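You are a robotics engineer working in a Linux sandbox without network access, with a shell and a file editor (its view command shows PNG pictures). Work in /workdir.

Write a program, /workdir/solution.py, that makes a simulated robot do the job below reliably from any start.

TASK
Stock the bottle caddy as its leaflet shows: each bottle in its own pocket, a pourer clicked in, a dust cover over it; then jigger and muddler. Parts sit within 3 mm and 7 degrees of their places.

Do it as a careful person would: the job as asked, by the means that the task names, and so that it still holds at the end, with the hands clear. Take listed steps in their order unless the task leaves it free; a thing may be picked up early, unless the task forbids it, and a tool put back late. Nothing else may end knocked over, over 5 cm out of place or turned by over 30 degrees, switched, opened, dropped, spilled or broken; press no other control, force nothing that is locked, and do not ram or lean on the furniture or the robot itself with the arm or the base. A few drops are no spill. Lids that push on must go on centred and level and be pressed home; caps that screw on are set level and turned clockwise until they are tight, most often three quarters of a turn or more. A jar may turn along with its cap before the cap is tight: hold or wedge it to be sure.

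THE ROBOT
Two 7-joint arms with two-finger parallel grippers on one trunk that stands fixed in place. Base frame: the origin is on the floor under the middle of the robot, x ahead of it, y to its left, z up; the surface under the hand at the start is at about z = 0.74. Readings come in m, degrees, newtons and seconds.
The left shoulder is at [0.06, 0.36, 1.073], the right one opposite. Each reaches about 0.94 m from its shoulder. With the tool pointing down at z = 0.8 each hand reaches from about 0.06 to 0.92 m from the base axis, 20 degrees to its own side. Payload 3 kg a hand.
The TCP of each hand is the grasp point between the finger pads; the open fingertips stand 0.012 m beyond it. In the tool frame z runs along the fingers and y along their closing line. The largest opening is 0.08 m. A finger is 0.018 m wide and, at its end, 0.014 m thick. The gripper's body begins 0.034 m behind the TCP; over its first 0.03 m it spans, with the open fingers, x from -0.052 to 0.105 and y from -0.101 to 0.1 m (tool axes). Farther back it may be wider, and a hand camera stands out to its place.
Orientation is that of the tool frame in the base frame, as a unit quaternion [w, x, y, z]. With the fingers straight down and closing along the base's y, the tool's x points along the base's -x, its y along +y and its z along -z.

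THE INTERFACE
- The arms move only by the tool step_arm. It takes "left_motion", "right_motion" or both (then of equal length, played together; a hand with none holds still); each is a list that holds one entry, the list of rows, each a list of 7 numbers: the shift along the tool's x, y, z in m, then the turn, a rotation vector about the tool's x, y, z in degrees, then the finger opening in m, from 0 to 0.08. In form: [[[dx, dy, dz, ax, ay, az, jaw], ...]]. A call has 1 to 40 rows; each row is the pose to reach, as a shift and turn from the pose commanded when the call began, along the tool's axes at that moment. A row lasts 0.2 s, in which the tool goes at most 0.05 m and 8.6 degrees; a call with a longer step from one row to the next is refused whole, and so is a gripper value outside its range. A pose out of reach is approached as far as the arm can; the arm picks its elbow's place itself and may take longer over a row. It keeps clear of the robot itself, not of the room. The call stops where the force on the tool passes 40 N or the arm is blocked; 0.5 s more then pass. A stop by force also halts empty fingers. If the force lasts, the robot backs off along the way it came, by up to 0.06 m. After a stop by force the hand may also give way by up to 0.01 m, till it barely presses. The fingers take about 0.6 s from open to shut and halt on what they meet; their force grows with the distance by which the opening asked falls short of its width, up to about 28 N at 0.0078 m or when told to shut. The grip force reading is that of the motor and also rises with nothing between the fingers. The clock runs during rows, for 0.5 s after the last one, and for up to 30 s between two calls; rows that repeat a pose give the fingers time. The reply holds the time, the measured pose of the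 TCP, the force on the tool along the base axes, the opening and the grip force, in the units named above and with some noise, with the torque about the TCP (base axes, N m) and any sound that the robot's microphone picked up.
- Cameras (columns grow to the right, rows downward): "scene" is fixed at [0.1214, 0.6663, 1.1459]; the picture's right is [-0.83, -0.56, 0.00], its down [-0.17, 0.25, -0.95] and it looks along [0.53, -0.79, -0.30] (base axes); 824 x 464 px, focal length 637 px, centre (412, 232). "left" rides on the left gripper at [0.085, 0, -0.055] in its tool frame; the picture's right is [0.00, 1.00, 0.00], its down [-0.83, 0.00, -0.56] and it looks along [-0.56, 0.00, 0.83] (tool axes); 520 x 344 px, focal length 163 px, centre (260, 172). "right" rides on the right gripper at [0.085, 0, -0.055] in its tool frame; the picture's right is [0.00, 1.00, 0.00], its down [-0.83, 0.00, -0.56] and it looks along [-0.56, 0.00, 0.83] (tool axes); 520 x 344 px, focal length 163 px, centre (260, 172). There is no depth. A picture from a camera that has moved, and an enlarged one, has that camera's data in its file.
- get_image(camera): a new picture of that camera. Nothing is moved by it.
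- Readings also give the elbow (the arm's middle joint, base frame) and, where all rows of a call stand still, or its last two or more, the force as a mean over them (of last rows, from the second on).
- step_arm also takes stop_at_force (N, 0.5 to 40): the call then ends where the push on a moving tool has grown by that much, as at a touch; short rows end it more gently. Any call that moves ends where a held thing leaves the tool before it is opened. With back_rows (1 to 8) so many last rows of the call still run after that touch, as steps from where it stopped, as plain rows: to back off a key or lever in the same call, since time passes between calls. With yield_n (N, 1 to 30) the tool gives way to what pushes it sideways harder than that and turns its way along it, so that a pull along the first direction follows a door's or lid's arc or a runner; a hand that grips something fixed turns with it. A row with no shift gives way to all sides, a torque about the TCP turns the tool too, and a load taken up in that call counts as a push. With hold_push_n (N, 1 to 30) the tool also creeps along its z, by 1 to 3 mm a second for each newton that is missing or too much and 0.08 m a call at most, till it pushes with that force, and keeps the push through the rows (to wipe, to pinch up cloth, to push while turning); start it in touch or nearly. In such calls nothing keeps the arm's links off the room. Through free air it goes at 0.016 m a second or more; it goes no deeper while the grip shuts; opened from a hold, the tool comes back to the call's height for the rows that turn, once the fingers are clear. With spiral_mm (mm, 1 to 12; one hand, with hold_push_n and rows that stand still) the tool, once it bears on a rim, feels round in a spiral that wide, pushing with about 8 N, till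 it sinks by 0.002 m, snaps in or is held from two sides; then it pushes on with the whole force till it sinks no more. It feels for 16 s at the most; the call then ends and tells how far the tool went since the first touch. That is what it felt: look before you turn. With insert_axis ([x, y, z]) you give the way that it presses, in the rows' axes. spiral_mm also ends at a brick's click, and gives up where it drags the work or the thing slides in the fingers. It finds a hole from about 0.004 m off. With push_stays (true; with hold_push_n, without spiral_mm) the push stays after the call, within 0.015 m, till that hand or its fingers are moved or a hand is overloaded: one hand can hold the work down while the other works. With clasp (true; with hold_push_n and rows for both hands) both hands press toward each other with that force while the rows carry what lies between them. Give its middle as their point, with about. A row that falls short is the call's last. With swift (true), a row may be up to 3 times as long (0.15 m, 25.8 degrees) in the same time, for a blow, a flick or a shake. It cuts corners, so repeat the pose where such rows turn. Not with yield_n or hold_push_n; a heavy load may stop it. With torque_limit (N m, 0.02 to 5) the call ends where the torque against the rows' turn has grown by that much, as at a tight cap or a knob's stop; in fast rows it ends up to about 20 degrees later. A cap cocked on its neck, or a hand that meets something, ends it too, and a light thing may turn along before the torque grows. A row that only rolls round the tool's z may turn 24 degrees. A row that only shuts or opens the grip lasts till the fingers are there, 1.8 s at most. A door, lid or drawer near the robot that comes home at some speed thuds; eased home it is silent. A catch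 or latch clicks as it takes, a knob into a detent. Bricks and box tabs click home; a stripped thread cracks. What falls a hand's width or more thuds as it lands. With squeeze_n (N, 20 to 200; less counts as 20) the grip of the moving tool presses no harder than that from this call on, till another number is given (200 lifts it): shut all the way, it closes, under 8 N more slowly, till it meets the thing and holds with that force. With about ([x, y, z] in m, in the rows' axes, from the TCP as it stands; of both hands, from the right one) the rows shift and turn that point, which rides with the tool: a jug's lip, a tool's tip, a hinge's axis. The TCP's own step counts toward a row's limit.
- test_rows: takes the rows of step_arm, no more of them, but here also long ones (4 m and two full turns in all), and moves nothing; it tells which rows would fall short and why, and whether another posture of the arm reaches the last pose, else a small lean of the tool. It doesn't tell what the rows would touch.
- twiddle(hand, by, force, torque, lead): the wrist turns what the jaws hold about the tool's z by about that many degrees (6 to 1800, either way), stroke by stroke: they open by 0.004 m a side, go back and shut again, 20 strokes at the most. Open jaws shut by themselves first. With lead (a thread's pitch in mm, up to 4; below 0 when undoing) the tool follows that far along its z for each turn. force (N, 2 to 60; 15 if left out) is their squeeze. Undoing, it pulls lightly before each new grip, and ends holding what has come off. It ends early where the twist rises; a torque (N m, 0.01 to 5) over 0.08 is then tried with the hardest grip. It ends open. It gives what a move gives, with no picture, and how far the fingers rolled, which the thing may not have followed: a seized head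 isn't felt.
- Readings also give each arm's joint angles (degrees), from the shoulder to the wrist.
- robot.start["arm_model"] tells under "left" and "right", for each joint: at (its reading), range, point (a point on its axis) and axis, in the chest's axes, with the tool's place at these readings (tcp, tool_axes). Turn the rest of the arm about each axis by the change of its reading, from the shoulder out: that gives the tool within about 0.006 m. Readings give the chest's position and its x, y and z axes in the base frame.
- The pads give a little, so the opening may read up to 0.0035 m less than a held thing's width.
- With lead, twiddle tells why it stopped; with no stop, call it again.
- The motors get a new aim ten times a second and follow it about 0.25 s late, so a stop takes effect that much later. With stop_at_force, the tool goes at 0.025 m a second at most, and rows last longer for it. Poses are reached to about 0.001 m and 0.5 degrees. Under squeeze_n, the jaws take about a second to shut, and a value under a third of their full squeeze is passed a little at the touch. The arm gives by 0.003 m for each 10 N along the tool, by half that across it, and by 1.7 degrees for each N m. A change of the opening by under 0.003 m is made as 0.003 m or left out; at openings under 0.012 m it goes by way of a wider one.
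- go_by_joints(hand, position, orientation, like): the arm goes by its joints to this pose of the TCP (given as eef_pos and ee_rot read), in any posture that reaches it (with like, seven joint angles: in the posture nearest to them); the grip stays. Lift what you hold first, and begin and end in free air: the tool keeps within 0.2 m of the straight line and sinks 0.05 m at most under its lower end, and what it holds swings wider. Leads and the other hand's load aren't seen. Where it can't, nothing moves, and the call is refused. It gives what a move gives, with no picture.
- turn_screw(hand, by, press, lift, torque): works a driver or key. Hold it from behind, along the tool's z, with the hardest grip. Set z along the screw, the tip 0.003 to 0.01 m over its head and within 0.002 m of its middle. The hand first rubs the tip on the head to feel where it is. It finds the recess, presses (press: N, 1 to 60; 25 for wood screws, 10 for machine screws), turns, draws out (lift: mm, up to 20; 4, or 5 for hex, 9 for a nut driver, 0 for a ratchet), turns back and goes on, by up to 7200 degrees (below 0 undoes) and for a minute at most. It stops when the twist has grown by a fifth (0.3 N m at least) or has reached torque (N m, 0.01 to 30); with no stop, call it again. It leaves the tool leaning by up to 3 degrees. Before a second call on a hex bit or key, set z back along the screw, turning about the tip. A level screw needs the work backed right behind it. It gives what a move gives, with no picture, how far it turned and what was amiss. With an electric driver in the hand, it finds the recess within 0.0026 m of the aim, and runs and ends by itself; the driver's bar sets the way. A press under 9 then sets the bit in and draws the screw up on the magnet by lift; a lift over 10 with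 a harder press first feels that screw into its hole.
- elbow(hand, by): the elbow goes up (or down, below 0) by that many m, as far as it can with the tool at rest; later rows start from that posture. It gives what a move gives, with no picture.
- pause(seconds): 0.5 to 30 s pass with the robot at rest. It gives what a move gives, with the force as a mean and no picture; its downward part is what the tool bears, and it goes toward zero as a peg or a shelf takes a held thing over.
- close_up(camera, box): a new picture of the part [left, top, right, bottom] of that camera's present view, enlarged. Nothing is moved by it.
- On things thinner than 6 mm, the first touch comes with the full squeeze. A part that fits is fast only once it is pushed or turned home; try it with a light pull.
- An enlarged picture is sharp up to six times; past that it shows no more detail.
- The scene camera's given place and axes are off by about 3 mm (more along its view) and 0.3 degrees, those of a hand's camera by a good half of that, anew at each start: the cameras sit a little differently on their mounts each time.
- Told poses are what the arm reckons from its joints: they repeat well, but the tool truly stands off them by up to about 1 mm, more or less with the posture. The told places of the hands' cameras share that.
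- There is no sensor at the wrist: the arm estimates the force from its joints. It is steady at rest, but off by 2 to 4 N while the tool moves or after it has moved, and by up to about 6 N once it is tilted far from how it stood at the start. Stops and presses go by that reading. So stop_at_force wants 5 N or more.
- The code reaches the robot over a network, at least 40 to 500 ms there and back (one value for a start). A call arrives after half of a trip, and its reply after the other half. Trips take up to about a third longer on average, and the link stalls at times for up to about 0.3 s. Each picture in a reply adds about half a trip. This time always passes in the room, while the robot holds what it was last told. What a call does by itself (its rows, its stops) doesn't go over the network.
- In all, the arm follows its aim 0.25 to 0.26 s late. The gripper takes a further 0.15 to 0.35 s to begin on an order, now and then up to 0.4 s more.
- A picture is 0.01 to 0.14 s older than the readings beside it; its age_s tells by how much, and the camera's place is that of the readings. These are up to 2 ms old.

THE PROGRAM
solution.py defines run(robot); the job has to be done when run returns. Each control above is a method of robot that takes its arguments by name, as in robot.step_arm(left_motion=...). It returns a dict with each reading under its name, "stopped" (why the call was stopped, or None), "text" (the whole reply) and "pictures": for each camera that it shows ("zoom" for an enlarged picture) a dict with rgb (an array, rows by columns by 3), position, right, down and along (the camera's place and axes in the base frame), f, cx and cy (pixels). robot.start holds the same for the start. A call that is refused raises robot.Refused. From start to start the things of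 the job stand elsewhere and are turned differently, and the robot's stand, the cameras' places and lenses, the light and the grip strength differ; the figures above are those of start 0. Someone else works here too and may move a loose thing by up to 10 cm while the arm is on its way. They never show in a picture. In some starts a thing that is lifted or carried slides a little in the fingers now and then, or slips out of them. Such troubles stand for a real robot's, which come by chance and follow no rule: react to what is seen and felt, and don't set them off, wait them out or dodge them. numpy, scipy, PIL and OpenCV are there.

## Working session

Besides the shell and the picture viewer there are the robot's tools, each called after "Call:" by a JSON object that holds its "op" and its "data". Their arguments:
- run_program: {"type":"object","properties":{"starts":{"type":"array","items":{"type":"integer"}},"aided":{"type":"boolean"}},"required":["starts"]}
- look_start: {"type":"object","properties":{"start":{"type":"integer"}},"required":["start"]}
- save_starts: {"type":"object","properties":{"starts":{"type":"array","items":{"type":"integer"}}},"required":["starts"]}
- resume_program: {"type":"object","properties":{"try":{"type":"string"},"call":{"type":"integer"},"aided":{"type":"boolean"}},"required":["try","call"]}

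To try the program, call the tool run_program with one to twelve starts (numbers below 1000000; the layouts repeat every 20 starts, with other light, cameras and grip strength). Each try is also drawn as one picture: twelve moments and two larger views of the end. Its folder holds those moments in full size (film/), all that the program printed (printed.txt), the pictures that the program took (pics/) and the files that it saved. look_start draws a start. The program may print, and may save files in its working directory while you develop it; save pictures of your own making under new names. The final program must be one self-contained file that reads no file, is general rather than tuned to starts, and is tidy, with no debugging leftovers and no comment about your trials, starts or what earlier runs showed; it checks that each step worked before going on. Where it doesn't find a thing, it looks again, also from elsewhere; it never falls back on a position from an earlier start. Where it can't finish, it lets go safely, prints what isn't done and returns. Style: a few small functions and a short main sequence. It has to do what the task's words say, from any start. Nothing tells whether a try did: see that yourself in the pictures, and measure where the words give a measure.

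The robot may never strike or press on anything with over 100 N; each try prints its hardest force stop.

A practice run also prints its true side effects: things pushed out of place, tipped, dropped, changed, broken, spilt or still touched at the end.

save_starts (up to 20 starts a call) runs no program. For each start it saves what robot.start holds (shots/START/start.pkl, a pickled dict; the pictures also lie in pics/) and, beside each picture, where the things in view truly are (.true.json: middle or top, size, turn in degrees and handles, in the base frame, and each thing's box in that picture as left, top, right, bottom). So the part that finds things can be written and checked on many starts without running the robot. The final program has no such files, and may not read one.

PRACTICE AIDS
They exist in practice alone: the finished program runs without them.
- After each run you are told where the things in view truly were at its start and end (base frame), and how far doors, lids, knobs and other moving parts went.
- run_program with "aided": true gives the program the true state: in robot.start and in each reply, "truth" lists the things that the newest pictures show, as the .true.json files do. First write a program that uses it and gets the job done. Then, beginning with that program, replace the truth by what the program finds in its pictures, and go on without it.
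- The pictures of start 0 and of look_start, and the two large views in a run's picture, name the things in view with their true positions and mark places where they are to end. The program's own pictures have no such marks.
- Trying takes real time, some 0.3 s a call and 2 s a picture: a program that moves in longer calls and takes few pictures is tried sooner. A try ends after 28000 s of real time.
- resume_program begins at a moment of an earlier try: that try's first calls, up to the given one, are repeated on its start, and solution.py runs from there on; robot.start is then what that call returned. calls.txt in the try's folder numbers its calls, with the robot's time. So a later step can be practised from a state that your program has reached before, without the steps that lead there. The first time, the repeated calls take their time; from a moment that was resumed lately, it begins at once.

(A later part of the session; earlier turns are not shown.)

```bash
cd /workdir && ls && wc -l src/* && cat build.sh && cat src/a_base.py src/b_shapes.py
```

```text
build.sh
colstat.py
data.py
dev.py
devlog.py
devrun.py
hook1.py
lib0.py
loads.py
mock.py
o1.txt
o2.txt
pic.py
pics
pourers.pkl
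probe.py
refit.py
runs
sheet.py
shots
solution.py
src
start0
sum.py
t1.py
t10.py
t11.py
t12.py
t13.py
t14.py
t15.py
t16.py
t17.py
t18.py
t19.py
t2.py
t20.py
t21.py
t22.py
t23.py
t24.py
t25.py
t26.py
t3.py
t4.py
t5.py
t6.py
t7.py
t8.py
t9.py
topmap.py
v
   83 src/a_base.py
  199 src/b_shapes.py
  198 src/c_sight.py
  162 src/e_arm.py
  143 src/f_space.py
  207 src/g_survey.py
  147 src/h_plan.py
  145 src/i_handle.py
   73 src/j_pourer.py
  102 src/z_main.py
 1459 total
#!/bin/sh
# build.sh files... : modules + dev log + those files;  build.sh : the real program (note() lines stripped)
cd /workdir
if [ -n "$1" ]; then cat src/[a-z]_*.py devlog.py "$@" > solution.py
else cat src/[a-z]_*.py | python3 -c "
import re,sys
s=sys.stdin.read()
s=s.replace('def note(*words):\n    \"\"\"DEV\"\"\"\n\n\n','')
print(re.sub(r'(?m)^ +note\(.*\n','',s),end='')" > solution.py; fi
python3 -c "compile(open('solution.py').read(),'s','exec')"
"""Stocks the bottle caddy: bottles, pourers, dust covers, then jigger and muddler.

Lengths are in m (shape tables in mm), angles in degrees, poses are 4 x 4 matrices in the base frame.
A thing's pose has its origin in the middle of its foot and its z along its axis.
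"""
import collections
import contextlib
import copy
import itertools

import cv2
import numpy as np
from numpy.linalg import inv
from scipy.spatial.transform import Rotation

TABLE = 0.74
X, Y, Z = np.eye(3)


class Trouble(Exception):
    """A step did not go as planned."""


class Lost(Trouble):
    """A thing is not where it was thought to be."""


def note(*words):
    """DEV"""


def shift(x, y=None, z=None):
    """A move by a vector or by three numbers; an array of vectors gives an array of poses."""
    vectors = np.asarray(x if y is None else (x, y, z))
    poses = np.tile(np.eye(4), (*vectors.shape[:-1], 1, 1))
    poses[..., :3, 3] = vectors
    return poses


def turn(axis, degrees):
    """Rotation about an axis through the origin; an array of angles gives an array of poses."""
    vectors = np.multiply.outer(np.radians(degrees), axis)
    poses = np.tile(np.eye(4), (*vectors.shape[:-1], 1, 1))
    poses[..., :3, :3] = Rotation.from_rotvec(vectors.reshape(-1, 3)).as_matrix().reshape(*vectors.shape, 3)
    return poses


def apply(pose, points):
    return np.asarray(points) @ np.swapaxes(pose[..., :3, :3], -1, -2) + pose[..., None, :3, 3]


def dot(a, b):
    return np.einsum("...i,...i->...", a, b)


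def length(vector):
    return np.sqrt(dot(vector, vector))


def unit(vector):
    return vector / (length(vector)[..., None] + 1e-12)


def angle(a, b):
    return np.degrees(np.arccos(np.clip(dot(unit(a), unit(b)), -1, 1)))


def nearest_spin(pose, other):
    """A pose turned about its z so that it differs least from another."""
    local = inv(pose) @ other
    return pose @ turn(Z, np.degrees(np.arctan2(local[1, 0] - local[0, 1], local[0, 0] + local[1, 1])))


def above(pose, height):
    return shift(height * Z) @ pose


def grid(xs, ys, z=TABLE):
    return np.stack(np.broadcast_arrays(np.asarray(xs)[:, None], np.asarray(ys), z), -1)


SPINS = turn(Z, np.arange(0, 360, 15))

# ---------------------------------------------------------------- the shapes of the things

class Shape:
    """The edges and colours by which a thing is known, and the space that it fills."""

    def __init__(self):
        self.edges = np.zeros((0, 13))  # point, tangent, the normals of both faces, whether drawn by colour or shade
        self.limbs = np.zeros((0, 8))   # slices of round surfaces: middle, step along the axis, radius, slope
        self.discs = []                 # slices that can hide other edges: middle, radius
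        self.spots = []                 # point, colour
        self.solids = []                # convex clouds of points

    def lathe(self, profile, drawn=(), at=(0, 0, 0), step=7):
        """Adds a round body. The profile's (height, radius) go up its outside and down its inside."""
        profile = np.array([(profile[0][0], 0), *profile, (profile[-1][0], 0)]) / 1000
        at, steps = np.array(at) / 1000, np.diff(profile, axis=0)
        for k, (height, radius) in enumerate(profile[1:-1]):
            before, after = unit(steps[k]), unit(steps[k + 1])
            if before[0] * after[1] - before[1] * after[0] < 1e-6:
                self.rim(at + height * Z, Z, radius, before, after, k in drawn, step)
                self.discs.append((at + height * Z, radius))
            if steps[k + 1][0] > 0:
                self.tube(at + height * Z, at + profile[k + 2][0] * Z, radius, profile[k + 2][1], step)
        return self

    def rim(self, middle, axis, radius, before, after, drawn, step):
        """Adds a circular edge between two stretches of a profile."""
        count = max(10, int(2000 * np.pi * radius / step))
        out = turn(axis, np.arange(count) * 360 / count)[:, :3, 1]
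        self.edges = np.r_[self.edges, np.c_[middle + radius * out, np.cross(axis, out) * 2 * np.pi * radius / count,
                                             before[0] * out - before[1] * axis, after[0] * out - after[1] * axis, [drawn] * count]]
        return self

    def tube(self, start, end, first, last, step):
        span = length(end - start)
        count = int(np.ceil(1000 * span / step))
        share = (np.arange(count)[:, None] + 0.5) / count
        self.limbs = np.r_[self.limbs, np.c_[start + share * (end - start), [(end - start) / count] * count,
                                             first + share * (last - first), [(last - first) / span] * count]]
        out = turn(Z, np.arange(0, 360, 30))[:, :3, 0]
        self.solids.append(np.r_[start + first * out, end + last * out])
        return self

    def slab(self, corners, thickness=0, step=12):
        """Adds a plate, given its upper face's corners counterclockwise."""
        corners = np.array(corners) / 1000
        for a, b in zip(corners, np.roll(corners, -1, 0)):
            count = int(np.ceil(1000 * length(b - a) / step))
            points = a + (np.arange(count)[:, None] + 0.5) / count * (b - a)
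            for depth, face in ((0, Z), (thickness / 1000, -Z)):
                rest = [*(b - a) / count, *face, *np.cross(unit(b - a), Z), 0]
                self.edges = np.r_[self.edges, np.c_[points - depth * Z, [rest] * count]]
        self.solids.append(corners)
        return self

    def cloud(self):
        return np.concatenate(self.solids)

    def sketch(self):
        """The shape with a third of its outline, for a quick search."""
        sketch = copy.copy(self)
        sketch.edges, sketch.limbs = self.edges[::3], self.limbs[::3]
        return sketch

    def turned(self, spin):
        """The shape turned about its axis."""
        turned = copy.copy(self)
        turned.edges, turned.limbs = (np.c_[apply(spin, rows[:, :count].reshape(-1, 3)).reshape(-1, count), rows[:, count:]]
                                      for rows, count in ((self.edges, 12), (self.limbs, 6)))
        return turned

    def holding(self, other, place):
        """The shape as it looks with another one standing at a place."""
        both = copy.copy(self)
        both.edges, both.limbs = (np.r_[mine, theirs + np.pad(place, (0, theirs.shape[1] - 3))]
                                  for mine, theirs in ((self.edges, other.edges), (self.limbs, other.limbs)))
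        both.discs = self.discs + [(middle + place, radius) for middle, radius in other.discs]
        both.spots = [spot for spot in self.spots if length((spot[0] - place)[:2]) > 0.01]
        both.spots += [(point + place, colour) for point, colour in other.spots]
        return both

    def paint(self, colour, *points):
        self.spots += [(np.array(point) / 1000, colour) for point in points]
        return self

    def outline(self, eyes):
        """Points, tangents and visibility of the edges that show from each eye (all in the shape's frame)."""
        eyes, edges, limbs = eyes[:, None], self.edges, self.limbs
        first, second = (dot(edges[:, k:k + 3], eyes - edges[:, :3]) > 0 for k in (6, 9))
        shown = [(first != second) | (first & (edges[:, 12] > 0))]
        points, tangents = ([np.broadcast_to(edges[:, k:k + 3], (*first.shape, 3))] for k in (0, 3))
        axis, sight = unit(limbs[:, 3:6]), eyes - limbs[:, :3]
        across = sight - dot(sight, axis)[..., None] * axis
        cos = ((limbs[:, 6] + limbs[:, 7] * dot(sight, axis)) / (length(across) + 1e-9))[..., None]
        for side in (-1, 1):
            out = cos * unit(across) + side * np.sqrt(np.clip(1 - cos ** 2, 0, 1)) * np.cross(axis, unit(across))
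            points.append(limbs[:, :3] + limbs[:, 6:7] * out)
            tangents.append((axis + limbs[:, 7:8] * out) * length(limbs[:, 3:6])[:, None])
            shown.append(abs(cos[..., 0]) < 1)
        points, tangents, shown = (np.concatenate(part, 1) for part in (points, tangents, shown))
        rays = eyes - points
        for middle, radius in self.discs:
            way = (middle[2] - points[..., 2]) / (rays[..., 2] + 1e-12)
            shown &= (way < 1e-3) | (length(points + way[..., None] * rays - middle) > radius - 0.0002)
        return points, tangents, shown


def rectangle(depth, width, z, x=0, y=0):
    return [(x + a * depth / 2, y + b * width / 2, z) for a, b in ((-1, -1), (1, -1), (1, 1), (-1, 1))]


def on_axis(*heights):
    return [(0, 0, height) for height in heights]


def ring(foot, top, radius):
    """The profile of a socket with a chamfered mouth."""
    return [(foot, radius), (top, radius), (top - 2.5, radius - 2.4), (foot, radius - 2.4)]


def bottle(colour, drawn, *heights):
    profile = [(0, 24), (36, 24), (39, 24), (88, 24), (90, 24), (100.5, 24), (126, 12.4), (155, 12.4),
               (155, 15.5), (160, 15.5), (160, 10.2), (140, 10.2)]
    return Shape().lathe(profile, drawn).paint(colour, *on_axis(*heights))


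BOTTLES = ("rum", "cacao", "banana", "curacao")
POCKETS = dict(zip(BOTTLES, [(38.1, y, 16) for y in (111, 37, -37, -111)]))
SEATS = {**POCKETS, "jigger": (-45, 74, 16), "muddler": (-45, -74, 16)}
MUDDLER_STAND = (60, 0, 10)


def caddy():
    shape = Shape().slab(rectangle(146.7, 302.1, 16), 14.6)
    for (x, y, z), colour in zip(POCKETS.values(), ("white", None, "yellow", "blue")):
        shape.lathe(ring(z, 47.8, 28.2), (1,), (x, y, 0), 9).paint("black", (x, y, 43))
        if colour:
            shape.slab(rectangle(13.6, 56.5, z, 1.4, y), step=6).paint(colour, (1.4, y - 25, z), (1.4, y + 25, z))
    shape.lathe(ring(16, 24, 21.2), (1,), (*SEATS["jigger"][:2], 0))
    return shape.lathe(ring(16, 50, 15.5), (1,), (*SEATS["muddler"][:2], 0))


def block():
    shape = Shape().slab(rectangle(168.3, 109, 10), 10)
    for x, y in itertools.product((-50, 5), (-28, 28)):
        shape.lathe(ring(10, 27.7, 13.7), (1,), (x, y, 0))
    shape.lathe(ring(10, 39.6, 17.5), (1,), (*MUDDLER_STAND[:2], 0))
    return shape.paint("wood", *itertools.product((-76, -22, 34, 76), (-46, 46), [10]))


def leaflet():
    shape = Shape().slab([(0, -211, 2), (149, -211, 266), (149, 211, 266), (0, 211, 2)])
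    shape.solids = [np.array(rectangle(10, 422, min(1.78 * x + 9, 266), x)) / 1000 for x in range(5, 200, 10)]
    return shape.paint("white", *[(x, y, 1.78 * x) for x in (8, 60, 140) for y in (-200, 200)])


def table():
    """The front right corner of the table. Walls stand at its right and back; its left part belongs to another job."""
    shape = Shape().slab(rectangle(543, 900, 0, 271.5, 450), step=10)
    shape.edges = shape.edges[(shape.edges[:, :2] < (0.54, 0.89)).all(1)]
    shape.solids = np.array([rectangle(2000, 300, 2000, 0, -168), rectangle(300, 3000, 2000, 700, 1000),
                             rectangle(500, 200, 80, 280, 935), rectangle(500, 700, 260, 280, 1380)]) / 1000
    return shape.paint("any", (250, 250, 0))


def pourer():
    """A pourer as far as it looks the same from all sides."""
    profile = [(0, 6), (4.5, 6), (6, 8.3), (22, 8.3), (22, 12), (27, 12.5), (32, 12.3), (35.3, 10.4), (35.3, 4.4)]
    shape = Shape().lathe(profile, (4, 7), step=3).tube(0.0353 * Z, 0.054 * Z, 0.0044, 0.0037, 3)
    shape.solids += Shape().tube(0.054 * Z, 0.074 * Z, 0.004, 0.01, 3).solids
    return shape.paint("black", *on_axis(4, 10, 16)).paint("light", *on_axis(28))


def spout():
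    """A pourer whose spout is bent toward x."""
    start, knee, tip = np.array([(0.5, 0, 54), (2.4, 0, 63.4), (7.6, 0, 73.3)]) / 1000
    shape = pourer().tube(start, knee, 0.0037, 0.0032, 1.5).tube(knee, tip, 0.0032, 0.0025, 1.5)
    return shape.rim(tip, unit(tip - knee), 0.0025, (1, 0), (0, -1), True, 0.6)


SHAPES = {
    "rum": bottle("cream", (1, 4, 10), 45, 62, 80),
    "cacao": bottle("brown", (2, 3, 10), 20, 62, 105, 140),
    "banana": bottle("yellow", (2, 3, 10), 20, 62, 105, 140),
    "curacao": bottle("blue", (2, 3, 10), 20, 62, 105, 140),
    "cover": Shape().lathe([(0, 16), (59.4, 15.7)], step=5).paint("red", *on_axis(8, 30, 52)),
    "jigger": Shape().lathe([(0, 17.8), (30, 9), (74.5, 20.5), (74.5, 19.3), (32, 8)], (2,), step=5)
                     .paint("brass", *on_axis(8, 30, 55)),
    "muddler": Shape().lathe([(0, 12), (34, 12.2), (85, 7.8), (125, 10.9), (135, 7)], step=5)
                      .paint("wood", *on_axis(45, 70, 95, 122)),
    "pourer": pourer(),
    "spout": spout(),
    "caddy": caddy(),
    "block": block(),
    "leaflet": leaflet(),
    "other leaflet": leaflet(),
    "table": table(),
}
```

```bash
cd /workdir && cat src/e_arm.py src/f_space.py
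```

```text
# ---------------------------------------------------------------- the arms

DOWN = turn(Y, 180)
EMPTY = 0.004  # fingers that shut to less than this hold nothing


def box(low, high):
    """Points on the faces of a box (corners in mm)."""
    points = np.stack(np.meshgrid(*[np.linspace(a, b, int((b - a) / 10) + 2) for a, b in zip(low, high)]), -1).reshape(-1, 3)
    return points[((points == low) | (points == high)).any(1)] / 1000


PALM = np.r_[box((-20, -92, -47), (20, 92, -34)), box((-20, -101, -125), (20, 101, -45)), box((-34, -60, -125), (34, 60, -60)),
             box((34, -6, -91), (72, 6, -58)), box((70, -15, -70), (100, 15, -40))]
FINGER = np.r_[box((-9, 0, -12), (9, 14, 12)), box((-10, 0, -34), (10, 22, -16))]


def hand(jaw):
    """Points on the hand, in the tool's frame."""
    return np.r_[PALM, FINGER + jaw / 2 * Y, -(FINGER + jaw / 2 * Y) * (1, 1, -1)]


class Arm:
    """One arm with its gripper and camera."""

    def __init__(self, robot, side):
        self.robot, self.side, self.camera = robot, side, Camera()
        self.read(robot.start)
        self.aim, self.jaw = self.pose, min(self.width, 0.08)
        self.load = self.hold = self.way = None  # the thing in the fingers, its pose in the tool's frame, how it was taken
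        model, chest = robot.start["arm_model"][side], shift(robot.start["chest position"])
        chest[:3, :3] = np.transpose(robot.start["chest axes"])
        self.pivots, self.axes = apply(chest, model["point"]), unit(model["axis"] @ chest[:3, :3].T)
        self.home, self.home_pose = np.array(model["at"]), self.pose
        self.low, self.high = np.transpose(model["range"]) + [[10, 10, 10, 28, 10, 10, 8], [-10] * 6 + [-8]]
        self.lens = View(robot.start["pictures"][side], self.camera)
        self.lens.told = inv(self.pose) @ self.lens.told
        self.set_berth(0.5 if side == "left" else -0.36)

    def set_berth(self, y):
        """Chooses where the arm waits while the other one works."""
        self.berth = shift(0.3, y, 1.15) @ DOWN
        self.rest = self.solve(self.berth[None])[0][0]
        forearm = self.links(self.rest[None])[0]
        self.berth_solids = [forearm, apply(self.berth, hand(0.08))]

    def read(self, reply, still=False):
        self.reply, self.still, self.joints = reply, still, np.array(reply[self.side + "_joint angles"])
        self.width, self.force = reply[self.side + "_gripper_width"], np.array(reply[self.side + "_force"])
        self.pose = shift(reply[self.side + "_eef_pos"])
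        self.pose[:3, :3] = Rotation.from_quat(np.roll(reply[self.side + "_ee_rot"], -1)).as_matrix()

    def forward(self, joints):
        """Tool poses, and a point and the direction of each joint's axis, for rows of joint angles."""
        motion, pivots, axes = np.tile(np.eye(4), (len(joints), 1, 1)), [], []
        for pivot, axis, change in zip(self.pivots, self.axes, (joints - self.home).T):
            pivots.append(motion[:, :3, :3] @ pivot + motion[:, :3, 3])
            axes.append(motion[:, :3, :3] @ axis)
            motion = motion @ shift(pivot) @ turn(axis, change) @ shift(-pivot)
        return motion @ self.home_pose, np.stack(pivots, 1), np.stack(axes, 1)

    def links(self, joints):
        """Points on the forearm and wrist, for rows of joint angles."""
        tool, pivots, axes = self.forward(joints)
        forearm = pivots[:, 4:5] + [(-0.28, 0), (-0.21, 0), (-0.15, 0.055), (0, 0.075), (0, 0)] @ axes[:, 4:6]
        chain = np.concatenate([pivots[:, 3:4], forearm, apply(tool, np.outer((-0.25, -0.15), Z))], 1)
        shares = np.linspace(0, 1, 4)[:, None, None, None]
        spine = np.concatenate(chain[:, :-1] * shares + chain[:, 1:] * (1 - shares), 1)
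        ball = 0.06 * unit(np.array(list(itertools.product((-1, 0, 1), (-1, 0, 1), (-1, 0)))))
        return (spine[:, :, None] + ball).reshape(len(joints), spine.shape[1] * len(ball), 3)

    def body(self, joints):
        """Points on the forearm, the hand and its load (which may slide down a little), for rows of joint angles."""
        tool, load = self.forward(joints)[0], apply(self.hold, self.load.shape.cloud()) if self.load else np.zeros((0, 3))
        return np.concatenate([self.links(joints), apply(tool, hand(self.width)), apply(tool, load) - 0.015 * Z], 1)

    def solve(self, poses, seed=None):
        """Joint angles for each pose, with the elbow up or near the seed, and whether they reach it."""
        joints = np.zeros((len(poses), 7)) + ([0, 20, 0, 100, 0, 60, -45] if seed is None else seed)
        if seed is None:
            outward = poses[:, :3, 3] - self.pivots[0]
            joints[:, 0] = np.degrees(np.arctan2(outward[:, 1], outward[:, 0])) * self.axes[0, 2]
        for count in range(30):
            tool, pivots, axes = self.forward(joints)
            error = np.c_[poses[:, :3, 3] - tool[:, :3, 3], 0.2 * Rotation.from_matrix(
                poses[:, :3, :3] @ np.swapaxes(tool[:, :3, :3], 1, 2)).as_rotvec()]
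            effect = np.concatenate([np.cross(axes, tool[:, None, :3, 3] - pivots), 0.2 * axes], 2)
            tidy = -np.radians(joints) * [0, 0, 0.4, 0, 0.1, 0, 0] * (seed is None and count < 24)
            wanted = error - np.einsum("nji,nj->ni", effect, tidy)
            step = tidy + (effect @ np.linalg.solve(np.swapaxes(effect, 1, 2) @ effect + 1e-4 * np.eye(6), wanted[..., None]))[..., 0]
            joints += np.degrees(step / np.maximum(1, abs(step).max(1, keepdims=True) / 0.5))
            joints[:, :6] = np.clip(joints[:, :6], self.low[:6], self.high[:6])
            if seed is None:
                joints[:, 6] = (joints[:, 6] + 225) % 360 - 225
            elif abs(step).max() < 1e-4:
                break
        return joints, (length(error) < 5e-4) & (joints[:, 6] > self.low[6]) & (joints[:, 6] < self.high[6])

    def strain(self, joints):
        """Grows from 0 as joints come near their limits."""
        return (np.clip(1 - np.minimum(joints - self.low, self.high - joints) / 25, 0, 1) ** 2).sum(-1)

    def aims_at(self, pose):
        return np.allclose(self.aim, pose, atol=1e-4)

    def swing(self, pose, joints):
        """Goes to a pose by the joints, in short stages, and tells whether nothing stopped it."""
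        stages = np.linspace(self.joints, joints, 2 + int(abs(joints - self.joints).max() / 60))[1:]
        for stage, like in zip([*self.forward(stages)[0][:-1], pose], stages):
            quaternion = np.roll(Rotation.from_matrix(stage[:3, :3]).as_quat(), 1)
            note("swing", self, like)
            self.read(self.robot.go_by_joints(hand=self.side, position=stage[:3, 3].tolist(),
                                              orientation=quaternion.tolist(), like=like.tolist()))
            self.aim = self.pose if self.reply["stopped"] else stage
            if self.reply["stopped"]:
                return False
        return True

    def move(self, pose=None, jaw=None, speed=0.1, rest=0, **options):
        """Goes straight to a pose and tells whether nothing stopped it."""
        pose, self.jaw = self.aim if pose is None else pose, self.jaw if jaw is None else jaw
        step = inv(self.aim) @ pose
        step = np.r_[step[:3, 3], Rotation.from_matrix(step[:3, :3]).as_rotvec(degrees=True)]
        count = int(np.clip(np.ceil(max(length(step[:3]) / speed / 0.2, length(step[3:]) / 7)), 1, 40 - rest))
        rows = [[*(step * min(k / count, 1)).tolist(), self.jaw] for k in range(1, count + rest + 1)]
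        self.read(self.robot.step_arm(**{self.side + "_motion": [rows]}, **options))
        self.aim = self.pose if self.reply["stopped"] else pose
        return not self.reply["stopped"]

    def lower(self, pose):
        """Goes gently down to a pose, or till it touches, and tells how far above the pose it came to rest."""
        for _ in range(3):
            if self.move(pose, speed=0.025, rest=2, stop_at_force=10) or length(self.force) > 5:
                break
        note("lower", self, pose)
        return self.pose[2, 3] - pose[2, 3]

    def wait(self, seconds):
        self.read(self.robot.pause(seconds=seconds), still=True)

    def look(self, points=None):
        """A picture of the camera's whole view, or enlarged round some points."""
        if not self.still:
            self.wait(0.5)
        self.aim = self.pose
        if points is None:
            picture = self.robot.get_image(camera=self.side)["pictures"][self.side]
        else:
            size = np.array(self.lens.size)
            pixels = np.clip(self.lens.project(apply(inv(self.pose), points))[0], 0, size)
            half = size / 2 * np.clip(np.max((np.ptp(pixels, axis=0) + 8) / size), 1 / 6, 1)
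            middle = np.clip((pixels.min(0) + pixels.max(0)) / 2, half, size - half)
            corners = [round(value) for value in (*(middle - half), *(middle + half))]
            picture = self.robot.close_up(camera=self.side, box=corners)["pictures"]["zoom"]
        return View({**picture, "position": (self.pose @ self.lens.told)[:3, 3]}, self.camera)

    def sees(self, point, pose):
        """Whether, with the tool at a pose, a point lies in the part of the picture that the fingers leave free."""
        pixel, inside = self.lens.project(apply(inv(pose), [point])[0])
        return inside and pixel[1] < 0.6 * self.lens.size[1]


# ---------------------------------------------------------------- free space and travel

class Thing:
    def __init__(self, kind, pose, stocked=False):
        self.kind, self.shape, self.pose, self.stocked = kind, SHAPES[kind], pose, stocked

    def stands(self):
        return self.pose[2, 2] > 0.7

    def cloud(self):
        return apply(self.pose, self.shape.cloud())

    def solids(self):
        return [apply(self.pose, solid) for solid in self.shape.solids]


class Space:
    """Maps of the height up to which some solids fill the room, grown by several margins."""
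    CELL, CORNER, SIZE, MARGINS = 0.002, np.array([-0.2, -0.9]), np.array([750, 900]), (0.002, 0.006, 0.012, 0.02)

    def __init__(self, solids):
        heights = np.zeros(self.SIZE[::-1], np.float32)
        for solid in sorted(solids, key=lambda solid: solid[:, 2].max()):
            cv2.fillConvexPoly(heights, cv2.convexHull(self.cells(solid)), solid[:, 2].max())
        discs = [cv2.getStructuringElement(cv2.MORPH_ELLIPSE, (2 * round(margin / self.CELL) + 1,) * 2) for margin in self.MARGINS]
        self.levels = np.dstack([np.maximum(cv2.dilate(heights, disc) + margin - self.MARGINS[0], TABLE)
                                 for disc, margin in zip(discs, self.MARGINS)])

    def cells(self, points):
        return np.round((points[..., :2] - self.CORNER) / self.CELL).astype(np.int32)

    def heights(self, points):
        cells = np.clip(self.cells(points), 0, self.SIZE - 1)
        return self.levels[cells[..., 1], cells[..., 0]]

    def intrusions(self, points):
        """How many of each set of points lie within each margin of something."""
        return (self.heights(points) > points[..., 2:]).sum(-2)


def crowding(close):
    return np.sqrt(close).mean(-1) / 2


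def rate(arm, space, poses, jaw, rise=0.15, margin=0):
    """The cost of each tool pose, infinite where the arm can't come straight down to it, and its joint angles."""
    costs, joints, free = np.full(len(poses), np.inf), np.zeros((len(poses), 7)), np.arange(len(poses))
    for points in (hand(jaw)[::23], hand(jaw)):
        close = space.intrusions(apply(poses[free], points))
        free, close = free[close[:, margin] == 0], close[close[:, margin] == 0]
    if len(free):
        low, reached = arm.solve(poses[free])
        high, raised = arm.solve(shift(rise * Z) @ poses[free], low)
        close = close + space.intrusions(arm.links(low))
        cost = crowding(close) + arm.strain(low) + arm.strain(high)
        costs[free], joints[free] = np.where(reached & raised & (close[:, margin] == 0), cost, np.inf), low
    return costs, joints


def off_the_walls(bench, pose):
    """A pose moved out of the room's corner until the hand is free to turn."""
    spine, (back, right) = apply(pose, np.outer((0, -0.12), Z)), bench.corner
    return shift(min(0, back - 0.14 - spine[:, 0].max()), max(0, right + 0.14 - spine[:, 1].min()), 0) @ pose


def climbs(bench, arm, pose, joints, heights):
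    """For each height the stops straight above a pose and off the walls, as far as the arm gets, with their joint angles."""
    top = pose, joints
    for height in heights:
        wanted = above(pose, max(0, height - pose[2, 3]))
        poses = np.array([wanted, off_the_walls(bench, wanted)])
        postures, reached = arm.solve(poses, top[1])
        top = (poses[0], postures[0]) if reached[0] else top
        yield top, (poses[1], postures[1]) if reached.all() else top


def halfway(arm, first, last):
    """A stop on the straight line between two stops, or none."""
    joints = (first[1][None] + last[1]) / 2
    pose = arm.forward(joints)[0]
    pose[0, :3, 3] = (first[0][:3, 3] + last[0][:3, 3]) / 2
    joints, reached = arm.solve(pose, joints)
    return list(zip(pose[reached], joints[reached]))


def routes(bench, arm, pose, joints):
    """Ways to a pose, the lowest first: straight up and off the walls, across by the joints, and in again."""
    heights = np.arange(min(arm.aim[2, 3], pose[2, 3], 1.2), 1.25, 0.03)
    for vias in (lambda *ends: [], halfway, lambda *ends: [(arm.berth, arm.rest)]):
        for up, down in zip(climbs(bench, arm, arm.aim, arm.joints, heights), climbs(bench, arm, pose, joints, heights)):
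            yield list(zip(*up, *vias(arm, up[1], down[1]), *down[::-1]))


def risk(arm, space, floor, postures):
    """How closely a route skims things and walls, or how far it swings under a floor; infinite if it meets anything."""
    legs = [np.linspace(a, b, 3 + int(abs(b - a).max() / 1.5)) for a, b in zip(postures, postures[1:])]
    body, swing = arm.body(np.concatenate(legs)), slice(len(legs[0]), -len(legs[-1]))
    heights = space.heights(body)
    close, tall = heights > body[..., 2:], heights > 1.1
    if close[..., 0].sum(1).max() > close[0, :, 0].sum():
        return np.inf
    return (4 * crowding((close & ~tall).sum(1).max(0)) + crowding((close & tall).sum(1)[swing].max(0))
            + 30 * max(0, floor - body[swing, :, 2].min()))


def travel(bench, arm, pose, joints):
    """Brings the tool to a pose in free air: clear of all that is known, and higher than any thing that may be moved."""
    if pose is not arm.berth:
        park(bench, bench.other(arm))
    space, least = bench.space(arm, arm.load), np.inf
    floor = 0.02 + max((thing.cloud()[:, 2].max() for thing in bench.loose() if thing is not arm.load), default=TABLE)
    for route in routes(bench, arm, pose, joints):
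        value = risk(arm, space, floor, route[1])
        if value < least - 0.3:
            least, (stops, postures) = value, route
        if least <= 0.3:
            break
    if least == np.inf:
        raise Trouble(f"no free way for the {arm.side} arm")
    if not follow(arm, stops, postures) or not (arm.aims_at(pose) or arm.lower(pose) < 0.006):
        raise Trouble(f"the {arm.side} arm was stopped on its way: {arm.reply['stopped']}")


def follow(arm, stops, postures):
    """Takes a route's first two and last legs straight and the others by the joints; tells whether nothing stopped it."""
    return all(arm.swing(stop, joints) if 2 <= k < len(stops) - 1 else arm.aims_at(stop) or arm.move(stop)
               for k, (stop, joints) in enumerate(zip(stops, postures)))


def go(bench, arm, poses):
    """Goes to the first of these poses that the arm can take, and tells whether there was one."""
    costs, joints = rate(arm, bench.space(arm, arm.load), poses, 0.08, rise=0, margin=-1)
    if np.isfinite(costs).any():
        first = np.argmax(np.isfinite(costs))
        travel(bench, arm, poses[first], joints[first])
    return np.isfinite(costs).any()


def park(bench, arm):
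    if not arm.aims_at(arm.berth):
        travel(bench, arm, arm.berth, arm.rest)
```

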